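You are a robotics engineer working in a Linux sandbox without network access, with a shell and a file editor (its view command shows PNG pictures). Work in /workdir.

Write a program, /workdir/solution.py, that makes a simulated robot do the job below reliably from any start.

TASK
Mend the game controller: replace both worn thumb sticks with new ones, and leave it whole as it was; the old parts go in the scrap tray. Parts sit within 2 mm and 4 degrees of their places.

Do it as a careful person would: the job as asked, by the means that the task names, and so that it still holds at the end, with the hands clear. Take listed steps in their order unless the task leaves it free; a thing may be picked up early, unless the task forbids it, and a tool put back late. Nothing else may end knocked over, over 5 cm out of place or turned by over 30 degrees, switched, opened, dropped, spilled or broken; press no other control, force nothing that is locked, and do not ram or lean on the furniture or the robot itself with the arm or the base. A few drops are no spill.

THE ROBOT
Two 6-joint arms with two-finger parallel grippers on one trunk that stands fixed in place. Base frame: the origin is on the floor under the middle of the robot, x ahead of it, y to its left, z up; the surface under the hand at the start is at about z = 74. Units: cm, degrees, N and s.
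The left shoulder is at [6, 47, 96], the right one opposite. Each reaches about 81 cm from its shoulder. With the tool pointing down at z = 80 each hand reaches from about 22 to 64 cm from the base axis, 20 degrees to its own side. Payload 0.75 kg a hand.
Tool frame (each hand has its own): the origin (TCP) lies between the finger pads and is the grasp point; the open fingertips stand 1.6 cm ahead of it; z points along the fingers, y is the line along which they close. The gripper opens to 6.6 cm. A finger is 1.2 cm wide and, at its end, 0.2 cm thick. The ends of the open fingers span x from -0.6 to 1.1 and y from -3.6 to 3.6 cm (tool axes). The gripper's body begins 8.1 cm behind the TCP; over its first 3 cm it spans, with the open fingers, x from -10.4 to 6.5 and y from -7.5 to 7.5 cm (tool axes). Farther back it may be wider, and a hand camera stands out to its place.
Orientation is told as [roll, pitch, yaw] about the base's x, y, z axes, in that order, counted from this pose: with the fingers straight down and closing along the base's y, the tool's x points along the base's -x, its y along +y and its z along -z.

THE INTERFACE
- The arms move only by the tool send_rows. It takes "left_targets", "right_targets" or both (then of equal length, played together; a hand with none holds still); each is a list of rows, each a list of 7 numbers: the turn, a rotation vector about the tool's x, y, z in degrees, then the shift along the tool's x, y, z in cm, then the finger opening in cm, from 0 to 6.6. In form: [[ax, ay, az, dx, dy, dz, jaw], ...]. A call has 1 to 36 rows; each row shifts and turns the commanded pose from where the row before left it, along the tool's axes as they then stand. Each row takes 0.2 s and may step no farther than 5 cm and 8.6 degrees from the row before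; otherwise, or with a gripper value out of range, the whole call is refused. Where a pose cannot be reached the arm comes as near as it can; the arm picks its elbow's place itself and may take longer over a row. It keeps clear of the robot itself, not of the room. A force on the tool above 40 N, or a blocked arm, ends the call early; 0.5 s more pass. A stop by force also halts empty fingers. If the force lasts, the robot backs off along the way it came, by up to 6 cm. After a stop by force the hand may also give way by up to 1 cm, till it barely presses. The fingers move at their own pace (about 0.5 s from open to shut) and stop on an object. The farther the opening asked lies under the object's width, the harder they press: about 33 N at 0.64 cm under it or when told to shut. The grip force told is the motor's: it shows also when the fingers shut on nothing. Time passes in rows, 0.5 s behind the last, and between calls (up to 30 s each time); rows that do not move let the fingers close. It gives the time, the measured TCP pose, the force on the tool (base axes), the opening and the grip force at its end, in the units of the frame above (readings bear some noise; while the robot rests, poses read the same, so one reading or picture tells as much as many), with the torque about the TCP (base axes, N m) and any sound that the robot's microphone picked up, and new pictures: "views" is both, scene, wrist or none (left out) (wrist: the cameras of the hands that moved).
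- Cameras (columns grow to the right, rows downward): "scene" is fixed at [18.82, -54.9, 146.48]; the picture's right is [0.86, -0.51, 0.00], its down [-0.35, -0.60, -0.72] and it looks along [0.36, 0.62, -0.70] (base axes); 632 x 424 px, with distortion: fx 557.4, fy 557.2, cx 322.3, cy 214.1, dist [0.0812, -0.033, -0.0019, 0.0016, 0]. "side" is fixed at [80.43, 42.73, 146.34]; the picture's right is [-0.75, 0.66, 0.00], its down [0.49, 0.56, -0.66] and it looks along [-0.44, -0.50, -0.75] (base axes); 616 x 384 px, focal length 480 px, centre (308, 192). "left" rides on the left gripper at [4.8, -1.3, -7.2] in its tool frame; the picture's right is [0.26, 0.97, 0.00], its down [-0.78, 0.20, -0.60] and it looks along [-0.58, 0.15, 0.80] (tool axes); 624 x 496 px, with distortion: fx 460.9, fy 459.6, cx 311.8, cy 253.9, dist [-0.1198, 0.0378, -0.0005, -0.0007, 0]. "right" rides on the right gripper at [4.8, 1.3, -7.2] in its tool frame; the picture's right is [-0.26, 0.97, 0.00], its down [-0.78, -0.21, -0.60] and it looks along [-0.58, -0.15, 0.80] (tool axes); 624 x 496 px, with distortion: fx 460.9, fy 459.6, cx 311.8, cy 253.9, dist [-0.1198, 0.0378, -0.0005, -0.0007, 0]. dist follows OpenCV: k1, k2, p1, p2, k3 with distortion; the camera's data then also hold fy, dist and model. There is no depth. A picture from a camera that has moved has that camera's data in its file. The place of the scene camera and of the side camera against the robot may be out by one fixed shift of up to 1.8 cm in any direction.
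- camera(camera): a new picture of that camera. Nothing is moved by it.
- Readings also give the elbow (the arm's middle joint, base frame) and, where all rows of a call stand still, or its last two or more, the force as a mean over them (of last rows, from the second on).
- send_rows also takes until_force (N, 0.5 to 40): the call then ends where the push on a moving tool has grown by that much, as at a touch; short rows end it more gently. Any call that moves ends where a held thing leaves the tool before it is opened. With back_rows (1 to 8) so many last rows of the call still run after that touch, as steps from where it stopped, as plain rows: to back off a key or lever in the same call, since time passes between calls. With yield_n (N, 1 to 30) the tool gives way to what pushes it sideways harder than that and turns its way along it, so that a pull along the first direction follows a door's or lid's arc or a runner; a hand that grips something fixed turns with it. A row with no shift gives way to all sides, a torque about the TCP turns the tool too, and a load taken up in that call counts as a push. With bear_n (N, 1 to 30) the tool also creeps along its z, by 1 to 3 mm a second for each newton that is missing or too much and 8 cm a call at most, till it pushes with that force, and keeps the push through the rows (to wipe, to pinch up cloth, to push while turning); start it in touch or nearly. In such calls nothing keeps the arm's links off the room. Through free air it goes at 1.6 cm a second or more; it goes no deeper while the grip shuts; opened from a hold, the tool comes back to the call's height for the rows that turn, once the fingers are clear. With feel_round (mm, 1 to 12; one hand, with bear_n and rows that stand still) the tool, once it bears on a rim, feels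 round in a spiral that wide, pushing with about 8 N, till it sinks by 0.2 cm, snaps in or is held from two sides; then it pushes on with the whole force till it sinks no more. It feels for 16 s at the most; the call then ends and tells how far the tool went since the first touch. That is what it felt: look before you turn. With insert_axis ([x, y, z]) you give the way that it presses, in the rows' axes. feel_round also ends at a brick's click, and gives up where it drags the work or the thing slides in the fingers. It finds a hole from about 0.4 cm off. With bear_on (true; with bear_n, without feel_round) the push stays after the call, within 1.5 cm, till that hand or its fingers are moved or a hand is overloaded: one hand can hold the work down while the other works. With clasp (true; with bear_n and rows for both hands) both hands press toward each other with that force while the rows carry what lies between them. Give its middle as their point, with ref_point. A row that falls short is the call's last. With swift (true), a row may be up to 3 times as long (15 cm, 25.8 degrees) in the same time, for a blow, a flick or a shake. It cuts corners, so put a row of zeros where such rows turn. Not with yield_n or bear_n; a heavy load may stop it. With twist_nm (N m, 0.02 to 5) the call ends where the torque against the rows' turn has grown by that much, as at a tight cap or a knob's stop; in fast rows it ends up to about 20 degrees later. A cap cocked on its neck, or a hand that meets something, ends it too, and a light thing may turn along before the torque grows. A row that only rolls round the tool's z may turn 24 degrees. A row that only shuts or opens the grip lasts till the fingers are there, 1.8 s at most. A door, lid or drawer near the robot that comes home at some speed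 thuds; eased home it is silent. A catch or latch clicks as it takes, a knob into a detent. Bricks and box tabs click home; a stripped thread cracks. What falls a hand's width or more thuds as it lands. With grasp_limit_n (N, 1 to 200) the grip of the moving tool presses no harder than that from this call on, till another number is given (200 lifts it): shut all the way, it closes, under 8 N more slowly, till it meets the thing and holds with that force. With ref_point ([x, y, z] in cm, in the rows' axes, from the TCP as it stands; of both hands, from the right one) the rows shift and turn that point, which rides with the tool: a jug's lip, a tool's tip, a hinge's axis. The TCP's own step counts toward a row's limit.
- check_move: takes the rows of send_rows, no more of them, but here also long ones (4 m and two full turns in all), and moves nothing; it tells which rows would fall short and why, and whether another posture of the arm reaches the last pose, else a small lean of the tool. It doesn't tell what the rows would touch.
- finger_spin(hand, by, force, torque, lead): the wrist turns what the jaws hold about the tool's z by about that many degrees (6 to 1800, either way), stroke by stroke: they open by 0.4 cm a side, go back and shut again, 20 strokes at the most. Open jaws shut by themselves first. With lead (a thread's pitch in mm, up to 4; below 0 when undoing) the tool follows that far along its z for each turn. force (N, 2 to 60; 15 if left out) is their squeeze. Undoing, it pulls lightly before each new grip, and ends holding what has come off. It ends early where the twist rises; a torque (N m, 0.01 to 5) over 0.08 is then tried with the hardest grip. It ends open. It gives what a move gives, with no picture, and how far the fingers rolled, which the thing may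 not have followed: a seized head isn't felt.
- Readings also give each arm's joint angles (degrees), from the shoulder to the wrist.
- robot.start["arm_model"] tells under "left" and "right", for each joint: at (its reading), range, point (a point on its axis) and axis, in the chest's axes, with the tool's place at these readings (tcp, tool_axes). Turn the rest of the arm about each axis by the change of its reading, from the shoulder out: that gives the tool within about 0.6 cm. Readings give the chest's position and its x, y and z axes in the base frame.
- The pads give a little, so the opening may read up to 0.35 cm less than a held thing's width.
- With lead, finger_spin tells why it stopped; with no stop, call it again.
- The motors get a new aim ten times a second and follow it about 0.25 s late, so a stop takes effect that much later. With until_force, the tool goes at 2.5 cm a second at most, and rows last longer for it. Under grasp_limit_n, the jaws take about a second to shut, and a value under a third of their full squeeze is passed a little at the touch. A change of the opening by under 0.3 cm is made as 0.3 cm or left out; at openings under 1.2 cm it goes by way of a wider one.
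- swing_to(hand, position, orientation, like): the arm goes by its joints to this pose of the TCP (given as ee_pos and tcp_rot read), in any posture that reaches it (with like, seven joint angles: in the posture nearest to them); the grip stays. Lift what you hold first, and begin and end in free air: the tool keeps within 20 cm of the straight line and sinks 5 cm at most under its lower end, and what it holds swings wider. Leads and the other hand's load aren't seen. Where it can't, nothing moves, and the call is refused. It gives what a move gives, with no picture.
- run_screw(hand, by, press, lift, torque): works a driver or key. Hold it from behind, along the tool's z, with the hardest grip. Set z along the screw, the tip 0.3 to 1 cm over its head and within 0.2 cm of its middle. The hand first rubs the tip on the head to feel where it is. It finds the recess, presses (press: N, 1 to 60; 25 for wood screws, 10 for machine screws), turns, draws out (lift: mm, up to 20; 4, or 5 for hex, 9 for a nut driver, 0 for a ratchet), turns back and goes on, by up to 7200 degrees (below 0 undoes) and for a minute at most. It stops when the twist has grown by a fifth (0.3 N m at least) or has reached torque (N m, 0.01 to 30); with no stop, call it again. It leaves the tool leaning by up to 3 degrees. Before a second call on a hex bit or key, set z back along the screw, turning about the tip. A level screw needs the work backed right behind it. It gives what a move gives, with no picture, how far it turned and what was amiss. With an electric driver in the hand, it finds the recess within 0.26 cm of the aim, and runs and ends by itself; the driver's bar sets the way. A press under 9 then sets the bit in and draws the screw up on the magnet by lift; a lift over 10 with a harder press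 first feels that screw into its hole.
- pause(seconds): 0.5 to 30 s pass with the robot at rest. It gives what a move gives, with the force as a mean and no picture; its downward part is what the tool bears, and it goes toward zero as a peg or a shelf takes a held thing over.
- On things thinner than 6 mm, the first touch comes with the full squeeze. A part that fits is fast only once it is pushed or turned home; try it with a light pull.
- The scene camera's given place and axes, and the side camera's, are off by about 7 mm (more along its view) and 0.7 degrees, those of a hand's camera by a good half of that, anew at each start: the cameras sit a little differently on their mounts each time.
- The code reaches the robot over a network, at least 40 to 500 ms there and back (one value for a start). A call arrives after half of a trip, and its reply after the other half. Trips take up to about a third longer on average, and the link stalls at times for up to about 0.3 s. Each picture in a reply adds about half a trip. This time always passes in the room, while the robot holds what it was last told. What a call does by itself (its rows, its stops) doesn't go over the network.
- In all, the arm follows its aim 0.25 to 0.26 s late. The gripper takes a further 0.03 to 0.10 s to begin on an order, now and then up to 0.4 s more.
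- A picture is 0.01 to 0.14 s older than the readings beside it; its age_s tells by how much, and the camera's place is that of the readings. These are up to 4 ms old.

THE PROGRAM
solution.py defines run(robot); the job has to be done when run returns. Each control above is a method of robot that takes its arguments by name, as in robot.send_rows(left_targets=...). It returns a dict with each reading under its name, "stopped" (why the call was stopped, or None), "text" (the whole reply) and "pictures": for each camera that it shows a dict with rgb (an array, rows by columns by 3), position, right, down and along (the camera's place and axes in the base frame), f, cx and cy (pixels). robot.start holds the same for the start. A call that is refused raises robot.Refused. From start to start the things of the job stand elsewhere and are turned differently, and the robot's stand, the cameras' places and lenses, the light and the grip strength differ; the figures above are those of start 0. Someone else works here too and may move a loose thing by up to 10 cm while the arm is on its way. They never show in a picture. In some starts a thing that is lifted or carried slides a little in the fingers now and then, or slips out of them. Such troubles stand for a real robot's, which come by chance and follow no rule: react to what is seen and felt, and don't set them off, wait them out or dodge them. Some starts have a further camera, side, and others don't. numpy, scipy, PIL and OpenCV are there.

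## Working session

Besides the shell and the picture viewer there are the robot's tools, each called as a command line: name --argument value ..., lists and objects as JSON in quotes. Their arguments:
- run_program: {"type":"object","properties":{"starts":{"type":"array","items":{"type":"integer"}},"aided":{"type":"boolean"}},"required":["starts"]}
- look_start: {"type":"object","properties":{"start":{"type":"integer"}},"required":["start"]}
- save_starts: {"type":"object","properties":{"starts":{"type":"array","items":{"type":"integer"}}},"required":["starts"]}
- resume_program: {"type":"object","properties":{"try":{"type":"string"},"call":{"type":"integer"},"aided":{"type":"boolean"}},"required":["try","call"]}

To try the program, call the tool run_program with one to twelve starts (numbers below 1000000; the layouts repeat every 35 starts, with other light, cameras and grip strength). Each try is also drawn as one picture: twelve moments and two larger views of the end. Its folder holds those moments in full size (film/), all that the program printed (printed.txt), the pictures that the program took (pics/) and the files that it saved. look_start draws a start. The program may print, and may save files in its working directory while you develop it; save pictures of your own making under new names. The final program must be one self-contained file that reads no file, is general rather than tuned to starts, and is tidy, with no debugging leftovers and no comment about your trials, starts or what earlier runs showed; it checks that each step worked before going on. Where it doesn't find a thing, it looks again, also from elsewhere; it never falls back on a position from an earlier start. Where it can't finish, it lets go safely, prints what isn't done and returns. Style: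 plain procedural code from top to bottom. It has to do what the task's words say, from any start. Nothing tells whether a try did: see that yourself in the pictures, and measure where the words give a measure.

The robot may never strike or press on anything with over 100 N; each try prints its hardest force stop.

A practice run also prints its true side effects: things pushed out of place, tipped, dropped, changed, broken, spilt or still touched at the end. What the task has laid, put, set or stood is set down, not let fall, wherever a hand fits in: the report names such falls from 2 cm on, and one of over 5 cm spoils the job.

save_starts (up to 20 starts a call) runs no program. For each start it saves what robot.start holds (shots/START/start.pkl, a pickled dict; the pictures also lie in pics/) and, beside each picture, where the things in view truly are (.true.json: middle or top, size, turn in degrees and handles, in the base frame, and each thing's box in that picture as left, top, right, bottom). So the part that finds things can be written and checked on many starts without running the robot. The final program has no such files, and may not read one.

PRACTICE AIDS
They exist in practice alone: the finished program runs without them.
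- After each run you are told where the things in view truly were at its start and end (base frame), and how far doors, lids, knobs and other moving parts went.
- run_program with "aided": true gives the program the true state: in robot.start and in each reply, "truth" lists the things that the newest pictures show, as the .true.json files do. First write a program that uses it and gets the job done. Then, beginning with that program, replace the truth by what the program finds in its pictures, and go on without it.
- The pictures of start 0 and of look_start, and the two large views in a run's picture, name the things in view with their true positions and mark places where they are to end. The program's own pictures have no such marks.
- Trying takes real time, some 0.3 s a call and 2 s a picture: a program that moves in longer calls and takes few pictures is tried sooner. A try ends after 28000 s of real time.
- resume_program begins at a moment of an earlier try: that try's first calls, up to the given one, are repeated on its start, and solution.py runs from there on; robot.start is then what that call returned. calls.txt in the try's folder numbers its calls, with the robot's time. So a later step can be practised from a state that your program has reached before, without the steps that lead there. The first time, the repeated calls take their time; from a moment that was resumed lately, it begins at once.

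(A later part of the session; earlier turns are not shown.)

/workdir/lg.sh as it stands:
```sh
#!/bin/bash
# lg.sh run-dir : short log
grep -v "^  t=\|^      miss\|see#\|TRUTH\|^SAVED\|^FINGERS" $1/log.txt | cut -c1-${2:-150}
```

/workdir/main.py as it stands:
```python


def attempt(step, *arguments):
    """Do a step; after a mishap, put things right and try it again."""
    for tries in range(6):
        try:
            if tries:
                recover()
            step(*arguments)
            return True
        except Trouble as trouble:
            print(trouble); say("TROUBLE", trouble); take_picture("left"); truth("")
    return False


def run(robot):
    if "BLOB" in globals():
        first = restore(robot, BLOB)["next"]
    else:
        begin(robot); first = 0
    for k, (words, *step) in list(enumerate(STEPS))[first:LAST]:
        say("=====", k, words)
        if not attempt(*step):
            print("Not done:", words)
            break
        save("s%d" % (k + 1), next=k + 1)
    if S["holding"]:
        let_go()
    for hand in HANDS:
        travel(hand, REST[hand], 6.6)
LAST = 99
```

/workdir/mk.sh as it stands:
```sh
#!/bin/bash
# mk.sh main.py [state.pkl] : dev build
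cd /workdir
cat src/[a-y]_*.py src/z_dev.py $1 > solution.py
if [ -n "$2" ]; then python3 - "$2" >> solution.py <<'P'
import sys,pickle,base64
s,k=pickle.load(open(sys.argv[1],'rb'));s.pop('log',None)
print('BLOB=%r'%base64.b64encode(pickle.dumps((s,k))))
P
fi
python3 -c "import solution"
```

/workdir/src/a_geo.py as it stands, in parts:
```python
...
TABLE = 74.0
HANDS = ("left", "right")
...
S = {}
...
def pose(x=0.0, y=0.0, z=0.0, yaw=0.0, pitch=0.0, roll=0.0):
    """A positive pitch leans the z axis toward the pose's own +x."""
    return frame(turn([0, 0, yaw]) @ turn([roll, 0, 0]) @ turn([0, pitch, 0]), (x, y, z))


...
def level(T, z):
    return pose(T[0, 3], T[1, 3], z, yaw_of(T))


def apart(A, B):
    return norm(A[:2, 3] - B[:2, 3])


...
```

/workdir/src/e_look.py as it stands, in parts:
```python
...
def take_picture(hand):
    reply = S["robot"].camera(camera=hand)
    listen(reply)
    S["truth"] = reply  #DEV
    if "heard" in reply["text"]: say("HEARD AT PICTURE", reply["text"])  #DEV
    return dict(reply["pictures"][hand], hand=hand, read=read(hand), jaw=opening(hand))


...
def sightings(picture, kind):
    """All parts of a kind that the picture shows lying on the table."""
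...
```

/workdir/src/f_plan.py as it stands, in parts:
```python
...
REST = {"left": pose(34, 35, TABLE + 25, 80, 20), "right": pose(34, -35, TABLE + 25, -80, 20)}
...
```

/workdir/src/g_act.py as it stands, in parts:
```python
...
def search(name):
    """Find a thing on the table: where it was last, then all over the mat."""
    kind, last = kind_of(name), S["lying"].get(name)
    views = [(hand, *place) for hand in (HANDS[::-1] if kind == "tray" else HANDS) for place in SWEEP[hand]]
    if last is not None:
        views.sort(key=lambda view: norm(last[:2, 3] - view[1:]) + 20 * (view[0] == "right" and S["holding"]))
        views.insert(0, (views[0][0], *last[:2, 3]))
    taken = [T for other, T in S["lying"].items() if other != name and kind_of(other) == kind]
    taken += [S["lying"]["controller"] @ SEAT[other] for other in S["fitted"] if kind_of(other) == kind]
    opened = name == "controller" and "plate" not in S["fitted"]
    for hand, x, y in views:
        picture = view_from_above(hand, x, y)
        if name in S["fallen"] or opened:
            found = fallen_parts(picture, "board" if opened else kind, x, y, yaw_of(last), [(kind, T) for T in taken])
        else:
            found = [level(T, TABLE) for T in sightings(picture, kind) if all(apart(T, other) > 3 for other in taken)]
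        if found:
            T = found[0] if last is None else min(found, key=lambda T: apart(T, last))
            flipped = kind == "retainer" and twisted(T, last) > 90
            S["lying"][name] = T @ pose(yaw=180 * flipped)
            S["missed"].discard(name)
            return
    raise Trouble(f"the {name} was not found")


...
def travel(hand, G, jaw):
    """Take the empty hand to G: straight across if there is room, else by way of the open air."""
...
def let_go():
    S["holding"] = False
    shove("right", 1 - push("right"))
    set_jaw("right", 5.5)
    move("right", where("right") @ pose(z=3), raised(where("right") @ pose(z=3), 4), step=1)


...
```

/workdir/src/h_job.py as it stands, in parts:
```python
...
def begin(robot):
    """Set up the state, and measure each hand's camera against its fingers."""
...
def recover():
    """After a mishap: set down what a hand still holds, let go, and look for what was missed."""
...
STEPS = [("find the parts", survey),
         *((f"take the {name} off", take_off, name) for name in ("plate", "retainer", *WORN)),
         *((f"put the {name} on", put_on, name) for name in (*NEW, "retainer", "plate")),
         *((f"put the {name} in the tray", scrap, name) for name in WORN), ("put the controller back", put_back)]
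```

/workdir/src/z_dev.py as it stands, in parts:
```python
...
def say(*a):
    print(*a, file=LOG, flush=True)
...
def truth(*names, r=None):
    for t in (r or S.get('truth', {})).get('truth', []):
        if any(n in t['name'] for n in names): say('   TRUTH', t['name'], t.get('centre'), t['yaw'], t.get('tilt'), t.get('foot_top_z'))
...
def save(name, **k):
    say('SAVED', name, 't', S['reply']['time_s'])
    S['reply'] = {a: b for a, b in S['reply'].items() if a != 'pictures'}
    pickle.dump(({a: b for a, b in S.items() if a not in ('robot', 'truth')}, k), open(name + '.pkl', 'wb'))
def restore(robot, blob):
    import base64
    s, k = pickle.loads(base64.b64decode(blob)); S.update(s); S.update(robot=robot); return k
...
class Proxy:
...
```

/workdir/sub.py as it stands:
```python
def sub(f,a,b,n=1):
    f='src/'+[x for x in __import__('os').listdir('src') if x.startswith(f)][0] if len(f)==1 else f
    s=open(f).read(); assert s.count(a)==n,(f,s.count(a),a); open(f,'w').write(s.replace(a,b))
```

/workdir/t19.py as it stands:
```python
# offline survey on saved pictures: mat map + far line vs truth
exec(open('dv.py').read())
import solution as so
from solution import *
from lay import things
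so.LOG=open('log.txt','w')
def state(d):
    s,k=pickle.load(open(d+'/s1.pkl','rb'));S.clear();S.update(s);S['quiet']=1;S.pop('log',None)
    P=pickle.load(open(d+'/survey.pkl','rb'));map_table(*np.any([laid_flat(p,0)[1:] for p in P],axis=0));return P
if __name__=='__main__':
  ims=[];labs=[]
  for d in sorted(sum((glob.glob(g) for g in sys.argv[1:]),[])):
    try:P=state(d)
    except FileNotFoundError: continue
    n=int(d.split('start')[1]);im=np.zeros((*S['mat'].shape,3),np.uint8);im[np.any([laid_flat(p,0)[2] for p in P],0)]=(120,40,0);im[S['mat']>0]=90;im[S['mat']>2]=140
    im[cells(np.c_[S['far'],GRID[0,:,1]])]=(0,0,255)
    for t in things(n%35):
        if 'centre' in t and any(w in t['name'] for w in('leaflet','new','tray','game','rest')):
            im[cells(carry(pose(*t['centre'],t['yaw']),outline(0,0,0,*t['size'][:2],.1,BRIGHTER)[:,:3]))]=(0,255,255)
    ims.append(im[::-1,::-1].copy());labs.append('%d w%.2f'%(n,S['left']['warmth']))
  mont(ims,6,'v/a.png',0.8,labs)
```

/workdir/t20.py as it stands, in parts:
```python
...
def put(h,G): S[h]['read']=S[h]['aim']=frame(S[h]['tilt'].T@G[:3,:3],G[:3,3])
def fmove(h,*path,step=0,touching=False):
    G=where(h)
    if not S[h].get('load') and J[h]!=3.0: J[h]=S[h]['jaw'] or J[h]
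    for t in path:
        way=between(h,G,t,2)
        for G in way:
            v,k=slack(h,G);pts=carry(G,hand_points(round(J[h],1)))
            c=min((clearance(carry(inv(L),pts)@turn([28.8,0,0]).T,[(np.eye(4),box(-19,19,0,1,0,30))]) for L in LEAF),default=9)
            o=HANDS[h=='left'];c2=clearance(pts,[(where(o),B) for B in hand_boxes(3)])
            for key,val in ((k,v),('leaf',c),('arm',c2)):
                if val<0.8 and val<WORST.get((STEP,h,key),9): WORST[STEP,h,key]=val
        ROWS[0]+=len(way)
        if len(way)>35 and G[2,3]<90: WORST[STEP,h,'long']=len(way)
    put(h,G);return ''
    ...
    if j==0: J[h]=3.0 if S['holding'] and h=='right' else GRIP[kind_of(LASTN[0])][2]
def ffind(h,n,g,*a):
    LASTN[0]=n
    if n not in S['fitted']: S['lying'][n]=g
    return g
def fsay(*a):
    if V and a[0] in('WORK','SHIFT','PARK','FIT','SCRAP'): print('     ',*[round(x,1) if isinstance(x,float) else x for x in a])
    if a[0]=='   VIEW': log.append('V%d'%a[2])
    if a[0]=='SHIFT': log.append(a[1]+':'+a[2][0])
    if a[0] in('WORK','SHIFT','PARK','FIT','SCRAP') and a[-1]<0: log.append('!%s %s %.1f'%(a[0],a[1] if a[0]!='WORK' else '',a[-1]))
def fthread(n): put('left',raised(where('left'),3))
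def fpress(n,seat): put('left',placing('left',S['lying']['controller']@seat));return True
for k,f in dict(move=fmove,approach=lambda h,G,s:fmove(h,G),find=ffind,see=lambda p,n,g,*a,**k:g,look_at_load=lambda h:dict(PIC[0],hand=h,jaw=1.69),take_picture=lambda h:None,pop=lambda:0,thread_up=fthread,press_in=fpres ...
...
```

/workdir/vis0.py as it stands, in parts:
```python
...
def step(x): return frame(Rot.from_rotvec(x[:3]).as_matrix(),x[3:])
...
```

```bash
cd /workdir && python3 - <<'E'
from sub import sub
sub('h','''apart


def pop''','''apart

def pop''')
sub('g','''            found = [level(T, TABLE) for T in sightings(picture, kind) if all(apart(T, other) > 3 for other in taken)]''','''            found = [T for T in sightings(picture, kind) if all(apart(T, other) > 3 for other in taken)]''')
sub('g','''            S["lying"][name] = T @ pose(yaw=180 * flipped)''','''            S["lying"][name] = (T if name in S["fallen"] else level(T, TABLE)) @ pose(yaw=180 * flipped)''')
sub('t19.py',"S['quiet']=1;","S['quiet']=1;S.update(missed=set(),fallen=set(),caught=4);")
sub('t20.py',"def fmove(h,*path,step=0,touching=False):","def fmove(h,*path,step=0,touching=False,flowing=False):")
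sub('t20.py',"def ffind(h,n,g,*a):","def ffind(h,n,g,*a,**k):")
sub('t20.py',"if V and a[0] in('WORK',","if V and a[0] in('   CARRY','WORK',")
sub('t20.py',"def fpress(n,seat): put","def fpress(n,seat): S['caught']+=1;put")
E
./mk.sh main.py; python3 t20.py -v runs/035_start121 runs/032_start116 2>&1 | cut -c1-220
```

```text
      WORK (38 -4 y-98 p0) -> (40 -2 y-92 p0) 0.0
      SHIFT new 1 left (0 0 y-30 p35) (51 -4 y145 p0) -> (47 7 y88 p0) 0.4
         CARRY new 1 [1.5 1.5 1.5 1.5 1.5 1.5 1.5 1.5 1.5 1.5 1.5]
      SHIFT controller left (0 0 y180 p20) (38 -4 y-98 p0) -> (40 -2 y-92 p0) 2.3
         CARRY controller [1.5 1.5 1.5 1.5]
      PARK plate (36 16 y-92 p0) 1.1
         CARRY plate [4.8 4.8 4.8 4.8 4.8 4.8 4.8 4.8 4.8 4.5 3.5 3.3 3.  2. ]
      PARK retainer (47 24 y-177 p0) 1.3
         CARRY retainer [4.8 4.8 4.8 4.8 4.8 4.8 4.8 4.2 3.6 3.6 3.6 3.6 3.6 3.6 3.6 3.6 3.6 3.6 3.6 3.6]
      PARK worn 1 (47 -0 y-77 p0) 0.9
         CARRY worn 1 [3.  3.  3.  3.  3.  2.7 1.7]
      PARK worn 2 (53 6 y-77 p0) 0.4
         CARRY worn 2 [3.  3.3 3.6 3.6 3.6 3.6 3.6 3.6 3.6 3.6 3.3]
      FIT new 1 (0 0 y-0 p20) 0.9
         CARRY new 1 [1.6 2.6 3.6 3.6 3.6 3.6 3.6 3.6 3.  3.  3. ]
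      FIT new 2 (0 0 y-0 p20) 1.7
         CARRY new 2 [1.5 1.8 2.1 2.1 2.1 2.1 2.7 3.  3.  3.  3.  3.  3. ]
      FIT retainer (0 0 y180 p20) 1.3
         CARRY retainer [1.8 2.1 2.1 2.1 2.1 2.1 2.1 2.1 2.1 3.  3.  3.8 4.8 4.8 4.8 4.8 4.8 4.8 4.8]
      FIT plate (0 0 y180 p20) 1.1
         CARRY plate [2.  3.  3.3 3.5 4.5 4.8 4.8 4.8 4.8 4.8 4.8 4.8 4.8 4.8]
      SCRAP worn 1 right (0 0 y-90 p20) (46 -20 y-180 p0) 0.3
         CARRY worn 1 [2.7 2.7 3.3 3.6 3.6 3.6 3.6 3.6 3.9 3.9 3.9 3.9 3.9 3.9 3.9 3.9 3.6 4.6 4.6]
         CARRY worn 1 [4.6 4.6 3.6 2.6 3.6 3.6]
      SHIFT worn 2 left (0 0 y180 p35) (53 6 y-77 p0) -> (47 1 y-90 p0) 0.4
         CARRY worn 2 [1.5 1.5 1.5 1.5 1.5 1.5 1.5]
      SCRAP worn 2 right (0 0 y0 p20) (42 -24 y0 p0) 0.2
         CARRY worn 2 [2.7 3.3 3.6 3.6 3.6 3.6 3.6 3.6 3.9 3.9 3.9 3.9 3.9 3.9 3.9 3.9 3.9 3.9 3.9 4.6 4.6]
         CARRY worn 2 [4.6 4.6 3.9 3.9 3.9]
      SHIFT controller left (0 0 y180 p20) (40 -2 y-92 p0) -> (38 -4 y-98 p0) 2.3
         CARRY controller [1.5 1.5 1.5 1.5]
116 9s [749] new 1:l controller:l V106 worn 2:l V108 controller:l [9 r long 41.0]
      WORK (39 25 y-81 p0) -> (40 18 y-92 p0) 0.0
      SHIFT new 2 left (0 0 y0 p20) (44 13 y47 p0) -> (47 13 y58 p0) 0.7
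         CARRY new 2 [1.5 1.5 1.5 1.5]
      SHIFT controller left (0 0 y180 p20) (39 25 y-81 p0) -> (40 18 y-92 p0) 1.1
         CARRY controller [1.5 1.5 2.  3.  3.  3.  3. ]
      PARK plate (40 34 y-177 p0) 1.1
         CARRY plate [4.8 4.8 4.8 4.8 4.8 4.8 4.8 4.8 4.8 4.2 3.3 3.3 3.3 3.  2.  1.5]
      PARK retainer (52 32 y-92 p0) 0.9
         CARRY retainer [4.8 4.8 4.8 4.8 4.8 4.8 3.8 3.  2.7 2.1 2.1 2.1 2.1 2.1 2.1]
      PARK worn 1 (46 4 y-122 p0) 0.4
         CARRY worn 1 [3.  3.  3.3 3.3 3.3 3.3 3.6 3.6 3.6 3.3]
      PARK worn 2 (56 10 y-77 p0) 0.5
         CARRY worn 2 [3.  3.  3.  3.6 3.6 3.6 3.6 3.6 3.6 3.6 3.6 3.6 3.3 3.3]
      FIT new 1 (0 0 y15 p20) 0.1
         CARRY new 1 [3.6 3.6 3.6 3.6 3.6 3.6 3.6 3.6 3.  3. ]
      FIT new 2 (0 0 y-0 p20) 2.0
         CARRY new 2 [1.7 2.7 3.  3.5 4.5 4.5 4.5 3.5]
      FIT retainer (0 0 y180 p20) 0.9
         CARRY retainer [2.1 2.1 2.1 2.1 2.1 2.1 3.  3.5 4.5 4.8 4.8 4.8 4.8 4.8]
      FIT plate (0 0 y180 p20) 1.1
         CARRY plate [1.5 2.  3.  3.3 3.3 3.3 4.2 4.8 4.8 4.8 4.8 4.8 4.8 4.8 4.8 4.8]
      SCRAP worn 1 right (0 0 y-30 p35) (56 -12 y-177 p0) 0.1
         CARRY worn 1 [1.9 2.9 3.9 3.9 3.9 3.9 3.9 3.9 3.9 3.9 3.9 3.9 3.9 3.9 3.9 4.6 4.6]
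         CARRY worn 1 [4.6 4.6 3.9 3.9 3.9 3.9 3.9]
      SHIFT worn 2 left (0 0 y180 p20) (56 10 y-77 p0) -> (40 -0 y-90 p0) 0.5
         CARRY worn 2 [1.5 1.5 1.5 1.5 1.5 1.5 1.5 1.5 1.5 1.5 1.5 1.5 1.5 1.5 1.5]
      SCRAP worn 2 right (0 0 y0 p20) (52 -8 y-87 p0) 0.3
         CARRY worn 2 [1.5 1.9 2.9 3.9 3.9 3.9 3.9 4.6 4.6]
         CARRY worn 2 [4.6 4.6 3.9 3.9 3.9]
      SHIFT controller left (0 0 y180 p20) (40 18 y-92 p0) -> (39 25 y-81 p0) 1.1
         CARRY controller [1.5 1.5 1.5 1.5 1.5 1.5 1.5]
121 7s [755] new 2:l controller:l V98 worn 2:l V103 controller:l
```

```bash
cd /workdir && python3 - <<'E'
from sub import sub
sub('g','S["holding"] else 2\n','S["holding"] else 1.3\n')
sub('z','''if S.get('drops') and key not in S.setdefault('dropped', []) and S['drops'](key):
        S['dropped'].append(key)
''','''fresh = key not in S.setdefault('dropped', []); S['dropped'].append(key)
    if fresh and DROPS(*key):
''')
sub('z','RNG = np','DROPS = lambda step, name: False\nRNG = np')
sub('z','s.start = robot.start','s.start = robot.start; s.Refused = robot.Refused')
E
cat > main.py <<'E'


def attempt(step, *arguments):
    """Do a step; after a mishap, put things right and try it again."""
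    for tries in range(8):
        try:
            if tries:
                recover()
            step(*arguments)
            return True
        except Trouble as trouble:
            print(trouble); say("TROUBLE", trouble); take_picture("left"); truth("")
    return False


def run(robot):
    robot = Proxy(robot)
    if "BLOB" in globals():
        first = restore(robot, BLOB)["next"]
    else:
        begin(robot); first = 0
    for k, (words, *step) in list(enumerate(STEPS))[first:LAST]:
        say("=====", k, words); S["step"] = k
        if not attempt(*step):
            print("Not done:", words)
            break
        save("s%d" % (k + 1), next=k + 1)
    if S["holding"]:
        let_go()
    for hand in HANDS:
        travel(hand, REST[hand], 6.6)
LAST = 99
E
cp main.py md.py; echo 'DROPS = lambda step, name: RNG.random() < 0.4' >> md.py; ./mk.sh md.py
```

```text
(no output)
```

run_program --starts '[125,127,128,129]' --aided true

```text
start 125: the program ran to its end; ended at 311 s after 56 calls; force stops 0; side effects: none; picture: runs/037_start125/film.png
truly, at the start (base frame, cm): game controller middle [26.5, 11.6, 75.1], turned -60.0 degrees; new thumb stick middle [39.5, 18.9, 75.3], turned 21.0 degrees; new thumb stick middle [43.9, 4.5, 75.3], turned -117.0 degrees; controller faceplate middle [28.5, 12.8, 76.1], turned -60.0 degrees; worn thumb stick middle [27.1, 14.6, 76.6], turned -60.0 degrees; worn thumb stick middle [29.4, 10.7, 76.6], turned -60.0 degrees; scrap top [43.8, -12.0, 74.4], turned -90.0 degrees; flat battery middle [36.8, 51.0, 75.4], turned -90.0 degrees; scrap tray middle [43.8, -12.0, 75.4], turned -90.0 degrees; large parts rest middle [36.8, 51.0, 74.9], turned -90.0 degrees; phone back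 shell middle [46.0, 51.0, 75.5], turned -90.0 degrees; phone frame middle [27.6, 51.0, 75.4], turned -90.0 degrees; controller leaflet middle [68.4, 16.2, 87.3], turned -78.0 degrees
truly, at the end (base frame, cm): game controller middle [26.5, 11.6, 75.1], turned -60.0 degrees; new thumb stick middle [39.4, 27.8, 75.3], turned -93.0 degrees; new thumb stick middle [43.9, 4.5, 75.3], turned -117.0 degrees; controller faceplate middle [28.5, 12.8, 76.1], turned -60.0 degrees; worn thumb stick middle [27.1, 14.6, 76.6], turned -60.0 degrees; worn thumb stick middle [29.4, 10.7, 76.6], turned -60.0 degrees; scrap top [43.8, -12.0, 74.4], turned -90.0 degrees; cloth tray middle [36.8, -35.0, 75.1], turned -90.0 degrees; flat battery middle [36.8, 51.0, 75.4], turned -90.0 degrees; phone frame middle [27.6, 51.0, 75.4], turned -90.0 degrees; large parts rest middle [36.8, 51.0, 74.9], turned -90.0 degrees; phone back shell middle [46.0, 51.0, 75.5], turned -90.0 degrees; scrap tray middle [43.8, -12.0, 75.4], turned -90.0 degrees; controller leaflet middle [68.4, 16.2, 87.3], turned -78.0 degrees
there is no way to move the new 2
there is no way to move the new 2
there is no way to move the new 2
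there is no way to move the new 2
there is no way to move the new 2
there is no way to move the new 2
there is no way to move the new 2
there is no way to move the new 2
Not done: take the plate off

start 127: the program ran to its end; ended at 462 s after 189 calls; force stops 0; side effects: none; picture: runs/037_start127/film.png
truly, at the start (base frame, cm): game controller middle [43.3, 10.7, 75.1], turned -122.0 degrees; new thumb stick middle [56.8, 8.5, 75.3], turned 99.0 degrees; new thumb stick middle [58.1, 21.5, 75.3], turned 180.0 degrees; stick retainer middle [45.0, 9.6, 75.7], turned -122.0 degrees; controller faceplate middle [45.3, 9.5, 76.1], turned -122.0 degrees; worn thumb stick middle [46.3, 11.6, 76.6], turned -122.0 degrees; worn thumb stick middle [43.8, 7.7, 76.6], turned -122.0 degrees; scrap top [58.8, -17.0, 74.4], turned -90.0 degrees; phone frame middle [42.6, 46.0, 75.4], turned -90.0 degrees; flat battery middle [51.8, 46.0, 75.4], turned -90.0 degrees; large parts rest middle [51.8, 46.0, 74.9], turned -90.0 degrees; scrap tray middle [58.8, -17.0, 75.4], turned -90.0 degrees
truly, at the end (base frame, cm): game controller middle [43.4, 9.5, 75.1], turned -104.0 degrees; new thumb stick middle [56.8, 8.5, 75.3], turned 99.0 degrees; new thumb stick middle [59.0, 23.6, 75.3], turned -103.0 degrees; stick retainer middle [44.1, 12.1, 76.5], turned -118.0 degrees; controller faceplate middle [49.8, 24.9, 74.6], turned -105.0 degrees; worn thumb stick middle [46.0, 11.2, 76.6], turned -104.0 degrees; worn thumb stick middle [44.6, 6.8, 76.7], turned -98.0 degrees; scrap top [58.8, -17.0, 74.4], turned -90.0 degrees; phone frame middle [42.6, 46.0, 75.4], turned -90.0 degrees; cloth tray middle [51.8, -40.0, 75.1], turned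 -90.0 degrees; flat battery middle [51.8, 46.0, 75.4], turned -90.0 degrees; large parts rest middle [51.8, 46.0, 74.9], turned -90.0 degrees; phone back shell middle [61.0, 46.0, 75.5], turned -90.0 degrees; scrap tray middle [58.8, -17.0, 75.4], turned -90.0 degrees
the new 1 slipped out of the fingers
the retainer slipped out of the fingers
there is no way to move the retainer
there is no way to move the retainer
there is no way to move the retainer
there is no way to move the retainer
there is no way to move the retainer
there is no way to move the retainer
there is no way to move the retainer
Not done: take the retainer off

start 128: the program ran to its end; ended at 1148 s after 584 calls; force stops 0; side effects: none; picture: runs/037_start128/film.png
truly, at the start (base frame, cm): game controller middle [33.6, -7.2, 75.1], turned -67.0 degrees; new thumb stick middle [44.9, -11.3, 75.3], turned 141.0 degrees; new thumb stick middle [54.0, 19.2, 75.3], turned -41.0 degrees; stick retainer middle [35.5, -6.4, 75.7], turned -67.0 degrees; controller faceplate middle [35.8, -6.3, 76.1], turned -67.0 degrees; worn thumb stick middle [34.6, -4.3, 76.6], turned -67.0 degrees; worn thumb stick middle [36.4, -8.5, 76.6], turned -67.0 degrees; scrap top [48.8, -27.0, 74.4], turned -90.0 degrees; scrap tray middle [48.8, -27.0, 75.4], turned -90.0 degrees; cloth tray middle [41.8, -50.0, 75.1], turned -90.0 degrees; phone frame middle [32.6, 36.0, 75.4], turned -90.0 degrees; flat battery middle [41.8, 36.0, 75.4], turned -90.0 degrees; large parts rest middle [41.8, 36.0, 74.9], turned -90.0 degrees; phone back shell middle [51.0, 36.0, 75.5], turned -90.0 degrees; controller leaflet middle [73.6, -4.4, 87.3], turned -88.0 degrees
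truly, at the end (base frame, cm): game controller middle [35.5, -6.8, 75.1], turned -65.0 degrees; new thumb stick middle [36.4, -3.8, 76.6], turned 115.0 degrees; new thumb stick middle [38.4, -8.0, 76.6], turned 116.0 degrees; stick retainer middle [37.4, -5.9, 75.7], turned -64.0 degrees; controller faceplate middle [37.7, -5.8, 76.1], turned -65.0 degrees; worn thumb stick middle [46.7, -28.7, 75.7], turned 0.0 degrees; worn thumb stick middle [51.4, -28.5, 75.7], turned -136.0 degrees; scrap top [48.8, -27.0, 74.4], turned -90.0 degrees; phone frame middle [32.6, 36.0, 75.4], turned -90.0 degrees; flat battery middle [41.8, 36.0, 75.4], turned -90.0 degrees; large parts rest middle [41.8, 36.0, 74.9], turned -90.0 degrees; cloth tray middle [41.8, -50.0, 75.1], turned -90.0 degrees; phone back shell middle [51.0, 36.0, 75.5], turned -90.0 degrees; scrap tray middle [48.8, -27.0, 75.4], turned -90.0 degrees; phone leaflet middle [69.7, 56.5, 87.3], turned -90.0 degrees
the new 1 slipped out of the fingers
the new 2 slipped out of the fingers
the retainer slipped out of the fingers

start 129: the program ran to its end; ended at 3806 s after 1463 calls; force stops 0; side effects: none; picture: runs/037_start129/film.png
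truly, at the start (base frame, cm): game controller middle [38.7, 10.4, 75.1], turned -127.0 degrees; new thumb stick middle [50.8, 0.0, 75.3], turned -79.0 degrees; new thumb stick middle [51.9, 27.4, 75.3], turned -31.0 degrees; stick retainer middle [40.3, 9.2, 75.7], turned -127.0 degrees; controller faceplate middle [40.6, 9.0, 76.1], turned -127.0 degrees; worn thumb stick middle [41.7, 11.0, 76.6], turned -127.0 degrees; worn thumb stick middle [39.0, 7.3, 76.6], turned -127.0 degrees; scrap top [38.7, -10.4, 74.4], turned 154.0 degrees; phone back shell middle [46.0, 41.0, 75.5], turned -90.0 degrees; flat battery middle [36.8, 41.0, 75.4], turned -90.0 degrees; large parts rest middle [36.8, 41.0, 74.9], turned -90.0 degrees; scrap tray middle [38.7, -10.4, 75.4], turned 154.0 degrees; phone frame middle [27.6, 41.0, 75.4], turned -90.0 degrees; controller leaflet middle [68.4, -5.7, 87.3], turned -78.0 degrees; phone leaflet middle [64.7, 61.5, 87.3], turned -90.0 degrees
truly, at the end (base frame, cm): game controller middle [41.1, 10.2, 75.1], turned -109.0 degrees; new thumb stick middle [42.3, 7.3, 76.6], turned -109.0 degrees; new thumb stick middle [43.8, 11.7, 76.6], turned 72.0 degrees; stick retainer middle [43.1, 9.5, 75.7], turned -109.0 degrees; controller faceplate middle [43.4, 9.4, 76.1], turned -109.0 degrees; worn thumb stick middle [31.0, 15.0, 75.3], turned -69.0 degrees; worn thumb stick middle [49.8, 3.9, 75.1], turned -103.0 degrees; scrap top [38.7, -10.4, 74.4], turned 154.0 degrees; flat battery middle [36.8, 41.0, 75.4], turned -90.0 degrees; phone frame middle [27.6, 41.0, 75.4], turned -90.0 degrees; large parts rest middle [36.8, 41.0, 74.9], turned -90.0 degrees; phone back shell middle [46.0, 41.0, 75.5], turned -90.0 degrees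; cloth tray middle [36.8, -45.0, 75.1], turned -90.0 degrees; scrap tray middle [38.7, -10.4, 75.4], turned 154.0 degrees; phone leaflet middle [66.8, 62.3, 87.3], turned -85.0 degrees
the plate slipped out of the fingers
the worn 1 slipped out of the fingers
the worn 1 does not come to lie upright
the worn 1 does not come to lie upright
the worn 1 does not come to lie upright
the worn 1 does not come to lie upright
the worn 1 does not come to lie upright
the worn 1 does not come to lie upright
the worn 2 is not where it was
the right hand was stopped on its way
the controller is not where it was
the controller slipped out of the fingers
the new 1 is not where it was
the new 1 slipped out of the fingers
A part was heard to come loose, and no snap was heard when all were pressed again.
the plate slipped out of the fingers
the worn 1 is not where it was
the worn 1 was not found
the worn 1 was not found
there is no way to move the worn 1
there is no way to move the worn 1
there is no way to move the worn 1
there is no way to move the worn 1
there is no way to move the worn 1
Not done: put the worn 1 in the tray
```

```bash
cd /workdir; ./lg.sh runs/037_start125 170 | head -20; ./lg.sh runs/037_start127 170 | grep -v "UP \|TRY" | head -60; grep -A3 "FALLEN" runs/037_start127/log.txt | cut -c1-170 | head -24
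```

```text
===== 0 find the parts
LYING tray (43.97 -12.10 74.00 | -0.0 0.0 yaw 91.0)
LYING controller (28.54 13.23 74.00 | -0.0 0.0 yaw -58.7)
LYING new 1 (39.54 19.30 74.00 | -0.0 0.0 yaw 21.4)
LYING new 2 (23.76 16.30 74.00 | -0.0 0.0 yaw 109.5)
===== 1 take the plate off
WORK (28.54 13.23 74.00 | -0.0 0.0 yaw -58.7) -> (42.50 16.00 74.00 | -0.0 0.0 yaw -92.0) 0.1858382449785001
SHIFT new 1 left (0.00 0.00 0.95 | -0.0 20.0 yaw 0.0) (39.54 19.30 74.00 | -0.0 0.0 yaw 21.4) -> (39.50 28.00 74.00 | -0.0 0.0 yaw -92.0) 3.5
   GRASPED new 1 1.67 (-0.09 -0.06 0.97 | -0.1 20.1 yaw -0.2)
   CARRY new 1 [1.5 1.5 1.5 1.5 1.5 1.5 1.5 1.5 1.5 1.5 1.5 1.5 1.5 1.5 1.5 1.5 1.5 1.5 1.5 1.5 1.5]
TROUBLE there is no way to move the new 2
WORK (28.54 13.23 74.00 | -0.0 0.0 yaw -58.7) -> (42.50 16.00 74.00 | -0.0 0.0 yaw -92.0) 0.1858382449785001
TROUBLE there is no way to move the new 2
WORK (28.54 13.23 74.00 | -0.0 0.0 yaw -58.7) -> (42.50 16.00 74.00 | -0.0 0.0 yaw -92.0) 0.1858382449785001
TROUBLE there is no way to move the new 2
WORK (28.54 13.23 74.00 | -0.0 0.0 yaw -58.7) -> (42.50 16.00 74.00 | -0.0 0.0 yaw -92.0) 0.1858382449785001
TROUBLE there is no way to move the new 2
WORK (28.54 13.23 74.00 | -0.0 0.0 yaw -58.7) -> (42.50 16.00 74.00 | -0.0 0.0 yaw -92.0) 0.1858382449785001
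TROUBLE there is no way to move the new 2
WORK (28.54 13.23 74.00 | -0.0 0.0 yaw -58.7) -> (42.50 16.00 74.00 | -0.0 0.0 yaw -92.0) 0.1858382449785001
===== 0 find the parts
LYING tray (59.12 -17.20 74.00 | -0.0 0.0 yaw 90.9)
LYING controller (45.67 8.81 74.00 | -0.0 0.0 yaw -120.2)
LYING new 1 (58.40 21.47 74.00 | -0.0 0.0 yaw -178.3)
LYING new 2 (57.57 8.31 74.00 | -0.0 0.0 yaw 101.4)
===== 1 take the plate off
WORK (45.67 8.81 74.00 | -0.0 0.0 yaw -120.2) -> (45.50 8.50 74.00 | -0.0 0.0 yaw -102.0) 1.6087346913445595
SHIFT new 1 left (0.00 0.00 0.95 | -0.0 20.0 yaw 0.0) (58.40 21.47 74.00 | -0.0 0.0 yaw -178.3) -> (56.00 23.50 74.00 | -0.0 0.0 yaw -102.0) 0.4286202425947252
   GRASPED new 1 1.68 (0.08 -0.09 0.94 | -0.1 19.9 yaw 0.2)
   CARRY new 1 [1.5 1.5 1.5 1.5 1.5 1.5 1.5 1.5 1.5 1.5 1.5 1.5 1.5 1.5 1.5]
EMULATED DROP new 1 row 5 of 16
TROUBLE the new 1 slipped out of the fingers
   FALLEN new 0.98 (59.18 21.60 74.31 | -0.2 -0.5 yaw 20.6)
WORK (45.67 8.81 74.00 | -0.0 0.0 yaw -120.2) -> (45.50 8.50 74.00 | -0.0 0.0 yaw -102.0) 1.6087346913445595
SHIFT new 1 left (0.00 0.00 0.95 | -17.3 10.0 yaw 60.0) (59.18 21.60 74.00 | -0.0 0.0 yaw 20.6) -> (59.00 23.50 74.00 | -0.0 0.0 yaw 78.0) 0.2386671177761741
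   GRASPED new 1 1.71 (-0.08 -0.04 0.85 | -17.4 10.1 yaw 59.9)
   CARRY new 1 [1.5 1.5 1.5 1.5 1.5 1.5 1.5 1.5 1.5 1.5 1.5]
SHIFT controller left (0.00 0.00 0.60 | -0.0 -20.0 yaw 180.0) (45.67 8.81 74.00 | -0.0 0.0 yaw -120.2) -> (45.50 8.50 74.00 | -0.0 0.0 yaw -102.0) 3.395074429314859
   GRASPED controller 5.36 (0.07 0.09 0.64 | -0.2 -19.7 yaw 179.9)
   CARRY controller [1.5 1.5 1.5 1.5 1.5]
PARK plate (50.00 25.00 74.10 | -0.0 0.0 yaw -103.2) 1.0873678526185826
   GRASPED plate 5.31 (0.02 -0.05 0.45 | 0.2 -20.1 yaw -180.0)
   POP 3 [-0.14  0.09  0.66] heard: pop
   PASS 0.7477263701208432
   CAP worn 1 0.9421868 0.8390577
   CAP worn 2 0.96097386 0.86891377
   CARRY plate [4.8 4.8 4.8 4.8 4.8 4.8 4.8 4.8 4.8 3.8 3.3 3.3 2.3]
===== 2 take the retainer off
PARK retainer (42.50 26.50 74.11 | -0.0 0.0 yaw -103.2) 0.6651770512618396
   GRASPED retainer 3.58 (0.02 0.07 0.37 | 0.3 -20.2 yaw -179.8)
   POP 5 [0.02 0.1  1.23] 
   PASS 0.8367364234184844
   CAP worn 1 0.962484 0.72980857
   CAP worn 2 0.9889675 0.7904619
   CARRY retainer [4.8 4.8 4.8 4.8 4.8 4.8 4.8 4.5 3.5 3.3 3.3 2.3 2.1 1.5]
EMULATED DROP retainer row 3 of 14
TROUBLE the retainer slipped out of the fingers
   FALLEN retainer 0.83 (44.25 11.99 76.22 | -14.4 -52.6 yaw -123.0)
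TROUBLE there is no way to move the retainer
   FALLEN retainer 0.77 (44.33 12.05 78.12 | -6.2 -48.5 yaw -124.0)
TROUBLE there is no way to move the retainer
   FALLEN retainer 0.79 (44.33 12.02 78.12 | -6.4 -48.4 yaw -124.0)
TROUBLE there is no way to move the retainer
   FALLEN retainer 0.78 (44.34 12.06 78.14 | -6.3 -48.4 yaw -124.0)
TROUBLE there is no way to move the retainer
   FALLEN retainer 0.85 (44.08 11.88 76.36 | -14.5 -52.7 yaw -123.1)
TROUBLE there is no way to move the retainer
   FALLEN retainer 0.85 (44.11 11.87 76.48 | -14.3 -52.9 yaw -123.1)
TROUBLE there is no way to move the retainer
   FALLEN retainer 0.85 (44.10 11.89 76.39 | -14.4 -52.8 yaw -123.2)
TROUBLE there is no way to move the retainer
   FALLEN new 0.98 (59.18 21.60 74.31 | -0.2 -0.5 yaw 20.6)
   TRUTH new thumb stick [56.8, 8.5, 75.3] 99.0 0 [74.0, 76.5]
   TRUTH new thumb stick [58.4, 21.9, 75.3] -161.0 0 [74.0, 76.5]
   TRUTH controller faceplate [45.3, 9.5, 76.1] -122.0 0 [75.4, 76.7]
--
   FALLEN retainer 0.83 (44.25 11.99 76.22 | -14.4 -52.6 yaw -123.0)
   TRUTH stick retainer [44.1, 12.1, 76.5] -118.0 55 [73.8, 79.3]
   TRUTH controller faceplate [49.8, 24.9, 74.6] -105.0 0 [74.0, 75.3]
TROUBLE there is no way to move the retainer
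--
   FALLEN retainer 0.77 (44.33 12.05 78.12 | -6.2 -48.5 yaw -124.0)
   TRUTH stick retainer [44.1, 12.1, 76.5] -118.0 55 [73.8, 79.3]
   TRUTH controller faceplate [49.8, 24.9, 74.6] -105.0 0 [74.0, 75.3]
TROUBLE there is no way to move the retainer
--
   FALLEN retainer 0.79 (44.33 12.02 78.12 | -6.4 -48.4 yaw -124.0)
   TRUTH stick retainer [44.1, 12.1, 76.5] -118.0 55 [73.8, 79.3]
   TRUTH controller faceplate [49.8, 24.9, 74.6] -105.0 0 [74.0, 75.3]
TROUBLE there is no way to move the retainer
--
   FALLEN retainer 0.78 (44.34 12.06 78.14 | -6.3 -48.4 yaw -124.0)
   TRUTH stick retainer [44.1, 12.1, 76.5] -118.0 55 [73.8, 79.3]
   TRUTH controller faceplate [49.8, 24.9, 74.6] -105.0 0 [74.0, 75.3]
TROUBLE there is no way to move the retainer
```

```bash
cd /workdir && grep -v "^  t=\|^      miss\|see#\|^SAVED\|^FINGERS\|UP \|TRY\|OFF\|PUSH" runs/037_start129/log.txt | awk '/TRUTH/{ if (f>0 && /worn/) print; next} {f=/FALLEN/; print}' | cut -c1-150 | head -120
```

```text
===== 0 find the parts
LYING tray (38.89 -10.98 74.00 | -0.0 0.0 yaw 69.5)
LYING controller (40.30 8.79 74.00 | -0.0 0.0 yaw -122.5)
LYING new 1 (52.14 -0.04 74.00 | -0.0 0.0 yaw 105.8)
LYING new 2 (50.99 27.59 74.00 | -0.0 0.0 yaw 152.8)
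===== 1 take the plate off
WORK (40.30 8.79 74.00 | -0.0 0.0 yaw -122.5) -> (41.00 8.50 74.00 | -0.0 0.0 yaw -102.0) 0.6902887419735704
SHIFT new 1 left (0.00 0.00 1.10 | -0.0 35.0 yaw 0.0) (52.14 -0.04 74.00 | -0.0 0.0 yaw 105.8) -> (47.00 1.00 74.00 | -0.0 0.0 yaw 78.0) 1.01178039548
   GRASPED new 1 1.67 (-0.17 -0.13 1.23 | -0.3 35.5 yaw 0.2)
   CARRY new 1 [1.5 1.5 1.5 1.5 1.5 1.5 1.5]
SHIFT controller left (0.00 0.00 0.60 | -0.0 -20.0 yaw 180.0) (40.30 8.79 74.00 | -0.0 0.0 yaw -122.5) -> (41.00 8.50 74.00 | -0.0 0.0 yaw -102.0) 2.8
   GRASPED controller 5.37 (-0.08 -0.09 0.56 | -0.1 -20.1 yaw -179.9)
   CARRY controller [1.5 1.5 1.5 1.5 1.5]
PARK plate (42.50 22.00 74.29 | -0.0 0.0 yaw 171.5) 1.0873678526185895
   GRASPED plate 5.32 (-0.05 -0.02 0.36 | 0.1 -20.1 yaw -179.8)
   POP 2 [-0.14  0.1   0.43] heard: pop
   PASS 0.7760917775479459
   CAP worn 1 0.9700645 0.8190863
   CAP worn 2 0.9733184 0.814033
   CARRY plate [4.8 4.8 4.8 4.8 4.8 4.8 4.8 4.8 4.8 4.8 3.8 3.3 3.3 3.3 3.3 2.3]
EMULATED DROP plate row 7 of 16
TROUBLE the plate slipped out of the fingers
   FALLEN plate 1.00 (41.33 15.77 76.07 | -13.4 9.4 yaw -155.1)
SHIFT plate left (0.00 0.00 0.50 | -0.0 0.0 yaw 180.0) (41.33 15.77 76.07 | -13.4 9.4 yaw -155.1) -> (50.00 20.50 74.28 | -0.0 0.0 yaw 174.9) 0.028278
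   GRASPED plate 5.32 (-0.14 -0.17 0.40 | -0.1 0.1 yaw 179.9)
   CARRY plate [2.7 2.9 2.9 2.9 2.9 2.3 2.5 2.7 2.9]
   FALLEN plate 1.00 (50.11 20.47 74.35 | -1.4 1.8 yaw 174.6)
===== 2 take the retainer off
WORK (41.01 8.67 74.28 | 0.1 0.1 yaw -103.5) -> (41.01 8.67 74.28 | 0.1 0.1 yaw -103.5) 0.7822534028036419
PARK retainer (36.50 23.50 74.26 | -0.0 0.0 yaw 170.9) 1.306598796924806
   GRASPED retainer 3.59 (-0.04 0.07 0.34 | 0.1 -19.9 yaw -180.0)
   POP 3 [0.01 0.03 0.75] heard: pop
   PASS 0.8611689845115631
   CAP worn 1 0.955686 0.75783515
   CAP worn 2 0.9767137 0.81450504
   CARRY retainer [4.8 4.8 4.8 4.8 4.8 4.8 4.8 3.8 3.3 3.3 3.3 3.3 3.3 3.3 2.3 1.5]
===== 3 take the worn 1 off
PARK worn 1 (50.00 5.50 74.27 | -0.0 0.0 yaw -104.1) 0.8332818852934083
   GRASPED worn 1 1.7 (-0.03 0.05 0.94 | 0.0 -19.9 yaw -179.9)
   POP 1 [-0.07  0.1   0.32] heard: pop
   CARRY worn 1 [3.  3.  3.  3.  3.  2.  1.5 1.5]
EMULATED DROP worn 1 row 5 of 8
TROUBLE the worn 1 slipped out of the fingers
   FALLEN worn 1.00 (46.99 0.15 74.03 | -1.1 2.6 yaw 76.4)
   TRUTH worn thumb stick [41.4, 11.5, 76.6] -109.0 0 [75.3, 77.8]
   TRUTH worn thumb stick [49.3, 4.8, 75.1] -106.0 100 [73.7, 76.5]
SHIFT worn 1 left (0.00 0.00 1.10 | -0.0 35.0 yaw 0.0) (46.99 0.15 74.03 | -1.1 2.6 yaw 76.4) -> (50.00 5.50 74.40 | -0.0 0.0 yaw 76.4) 0.387755043420
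   GRASPED worn 1 1.67 (0.02 -0.14 0.99 | 0.2 34.9 yaw -0.1)
   CARRY worn 1 [3.6 3.6 3.6 3.6 3.3]
   FALLEN worn 0.92 (49.58 7.35 75.84 | -74.4 -59.1 yaw 130.9)
   TRUTH worn thumb stick [41.4, 11.5, 76.6] -109.0 0 [75.3, 77.8]
   TRUTH worn thumb stick [49.8, 3.9, 75.1] -103.0 100 [73.7, 76.5]
SHIFT worn 1 left (0.35 0.00 0.22 | -0.0 -85.0 yaw 180.0) (49.58 7.35 75.84 | -74.4 -59.1 yaw 130.9) -> (48.50 10.00 75.84 | -93.5 16.5 yaw 80.0) 0.87
   GRASPED worn 1 2.27 (0.51 0.01 0.21 | 0.3 -84.9 yaw -179.7)
   CARRY worn 1 [1.5 1.5 1.5 1.5 1.5 1.5 1.5 1.5 1.5 1.5 1.5]
   FALLEN worn 0.93 (48.34 9.77 75.57 | -101.8 25.3 yaw 76.2)
   TRUTH worn thumb stick [41.4, 11.5, 76.6] -109.0 0 [75.3, 77.8]
   TRUTH worn thumb stick [49.8, 3.9, 75.1] -103.0 100 [73.7, 76.5]
SHIFT worn 1 left (0.35 0.00 0.28 | -0.0 -94.9 yaw 0.0) (48.34 9.77 75.57 | -101.8 25.3 yaw 76.2) -> (48.50 10.00 75.57 | -103.3 18.2 yaw 80.0) 0.2118
   GRASPED worn 1 2.3 (0.64 0.20 0.39 | 0.6 -95.0 yaw 0.3)
   CARRY worn 1 [1.5 1.5 1.6 1.5]
   FALLEN worn 0.86 (48.39 9.73 75.85 | -102.2 20.8 yaw 79.0)
   TRUTH worn thumb stick [41.4, 11.5, 76.6] -109.0 0 [75.3, 77.8]
   TRUTH worn thumb stick [49.8, 3.9, 75.1] -103.0 100 [73.7, 76.5]
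SHIFT worn 1 left (0.35 0.00 0.28 | -0.0 -94.3 yaw 0.0) (48.39 9.73 75.85 | -102.2 20.8 yaw 79.0) -> (48.50 10.00 75.85 | -102.7 18.1 yaw 80.0) 0.3628
   GRASPED worn 1 2.3 (0.36 0.10 0.41 | 0.4 -94.4 yaw 0.2)
   CARRY worn 1 [1.5 1.6]
   FALLEN worn 0.88 (48.53 10.16 75.65 | -102.7 20.5 yaw 79.4)
   TRUTH worn thumb stick [41.4, 11.5, 76.6] -109.0 0 [75.3, 77.8]
   TRUTH worn thumb stick [49.8, 3.9, 75.1] -103.0 100 [73.7, 76.5]
SHIFT worn 1 left (0.35 0.00 0.28 | -0.0 -94.7 yaw 0.0) (48.53 10.16 75.65 | -102.7 20.5 yaw 79.4) -> (48.50 10.00 75.65 | -103.1 18.2 yaw 80.0) 0.278
   GRASPED worn 1 2.32 (0.52 0.21 0.36 | 0.5 -95.0 yaw 0.3)
   CARRY worn 1 [1.5 1.6]
   FALLEN worn 0.85 (48.29 10.17 75.46 | -103.7 13.0 yaw 83.2)
   TRUTH worn thumb stick [41.4, 11.5, 76.6] -109.0 0 [75.3, 77.8]
   TRUTH worn thumb stick [49.8, 3.9, 75.1] -103.0 100 [73.7, 76.5]
SHIFT worn 1 left (0.35 0.00 0.28 | -0.0 -94.5 yaw 0.0) (48.29 10.17 75.46 | -103.7 13.0 yaw 83.2) -> (48.50 10.00 75.46 | -102.9 18.1 yaw 80.0) -0.47
   GRASPED worn 1 2.27 (0.32 0.04 0.25 | 0.1 -94.6 yaw -0.4)
   CARRY worn 1 [1.5 1.6]
TROUBLE the worn 1 does not come to lie upright
   FALLEN worn 0.80 (48.20 10.11 75.77 | -102.3 21.0 yaw 79.0)
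   TRUTH worn thumb stick [41.4, 11.5, 76.6] -109.0 0 [75.3, 77.8]
   TRUTH worn thumb stick [49.8, 3.9, 75.1] -103.0 100 [73.7, 76.5]
SHIFT worn 1 left (0.35 0.00 0.28 | -0.0 -94.4 yaw 0.0) (48.20 10.11 75.77 | -102.3 21.0 yaw 79.0) -> (48.50 10.00 75.77 | -102.8 18.1 yaw 80.0) 0.109
   GRASPED worn 1 2.27 (0.31 -0.09 0.25 | -0.5 -94.1 yaw -0.5)
   CARRY worn 1 [1.5 1.6]
   FALLEN worn 0.84 (48.00 9.99 75.64 | -102.7 20.0 yaw 79.7)
   TRUTH worn thumb stick [41.4, 11.5, 76.6] -109.0 0 [75.3, 77.8]
   TRUTH worn thumb stick [49.8, 3.9, 75.1] -103.0 100 [73.7, 76.5]
SHIFT worn 1 left (0.35 0.00 0.28 | -0.0 -94.6 yaw 0.0) (48.00 9.99 75.64 | -102.7 20.0 yaw 79.7) -> (48.50 10.00 75.64 | -103.0 18.2 yaw 80.0) -0.375
   GRASPED worn 1 2.27 (0.24 -0.06 0.21 | -0.0 -94.6 yaw -0.1)
   CARRY worn 1 [1.5 1.6]
   FALLEN worn 0.89 (48.03 9.99 75.78 | -102.8 18.0 yaw 81.4)
   TRUTH worn thumb stick [41.4, 11.5, 76.6] -109.0 0 [75.3, 77.8]
   TRUTH worn thumb stick [49.8, 3.9, 75.1] -103.0 100 [73.7, 76.5]
SHIFT worn 1 left (0.35 0.00 0.28 | -0.0 -94.3 yaw 0.0) (48.03 9.99 75.78 | -102.8 18.0 yaw 81.4) -> (48.50 10.00 75.78 | -102.7 18.1 yaw 80.0) 0.0273
   GRASPED worn 1 2.3 (0.34 0.11 0.20 | -0.2 -94.4 yaw -0.3)
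   CARRY worn 1 [1.5 1.6 1.5]
   FALLEN worn 0.90 (48.37 9.75 75.82 | -103.4 14.9 yaw 82.1)
   TRUTH worn thumb stick [41.4, 11.5, 76.6] -109.0 0 [75.3, 77.8]
   TRUTH worn thumb stick [49.8, 3.9, 75.1] -103.0 100 [73.7, 76.5]
SHIFT worn 1 left (0.35 0.00 0.28 | -0.0 -94.4 yaw 0.0) (48.37 9.75 75.82 | -103.4 14.9 yaw 82.1) -> (48.50 10.00 75.82 | -102.9 18.1 yaw 80.0) 0.2439
   GRASPED worn 1 2.3 (0.35 0.08 0.21 | 0.1 -94.5 yaw -0.4)
   CARRY worn 1 [1.5 1.6]
   FALLEN worn 0.84 (48.31 9.85 75.77 | -101.8 22.4 yaw 77.8)
   TRUTH worn thumb stick [41.4, 11.5, 76.6] -109.0 0 [75.3, 77.8]
   TRUTH worn thumb stick [49.8, 3.9, 75.1] -103.0 100 [73.7, 76.5]
SHIFT worn 1 left (0.35 0.00 0.28 | -0.0 -94.3 yaw 0.0) (48.31 9.85 75.77 | -101.8 22.4 yaw 77.8) -> (48.50 10.00 75.77 | -102.7 18.1 yaw 80.0) 0.2282
   GRASPED worn 1 2.3 (0.45 0.18 0.32 | 0.4 -94.4 yaw -0.0)
   CARRY worn 1 [1.5 1.6 1.6]
   FALLEN worn 0.86 (48.23 10.03 75.50 | -99.9 28.7 yaw 74.5)
   TRUTH worn thumb stick [41.4, 11.5, 76.6] -109.0 0 [75.3, 77.8]
   TRUTH worn thumb stick [49.8, 3.9, 75.1] -103.0 100 [73.7, 76.5]
SHIFT worn 1 left (0.35 0.00 0.27 | -0.0 -93.9 yaw 0.0) (48.23 10.03 75.50 | -99.9 28.7 yaw 74.5) -> (48.50 10.00 75.50 | -102.3 18.0 yaw 80.0) 0.0993
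   GRASPED worn 1 2.32 (0.39 0.04 0.28 | -0.0 -93.9 yaw -0.2)
   CARRY worn 1 [1.5 1.6 1.6]
TROUBLE the worn 1 does not come to lie upright
   FALLEN worn 0.88 (48.30 10.11 75.60 | -100.4 26.0 yaw 76.7)
   TRUTH worn thumb stick [41.4, 11.5, 76.6] -109.0 0 [75.3, 77.8]
   TRUTH worn thumb stick [49.8, 3.9, 75.1] -103.0 100 [73.7, 76.5]
```

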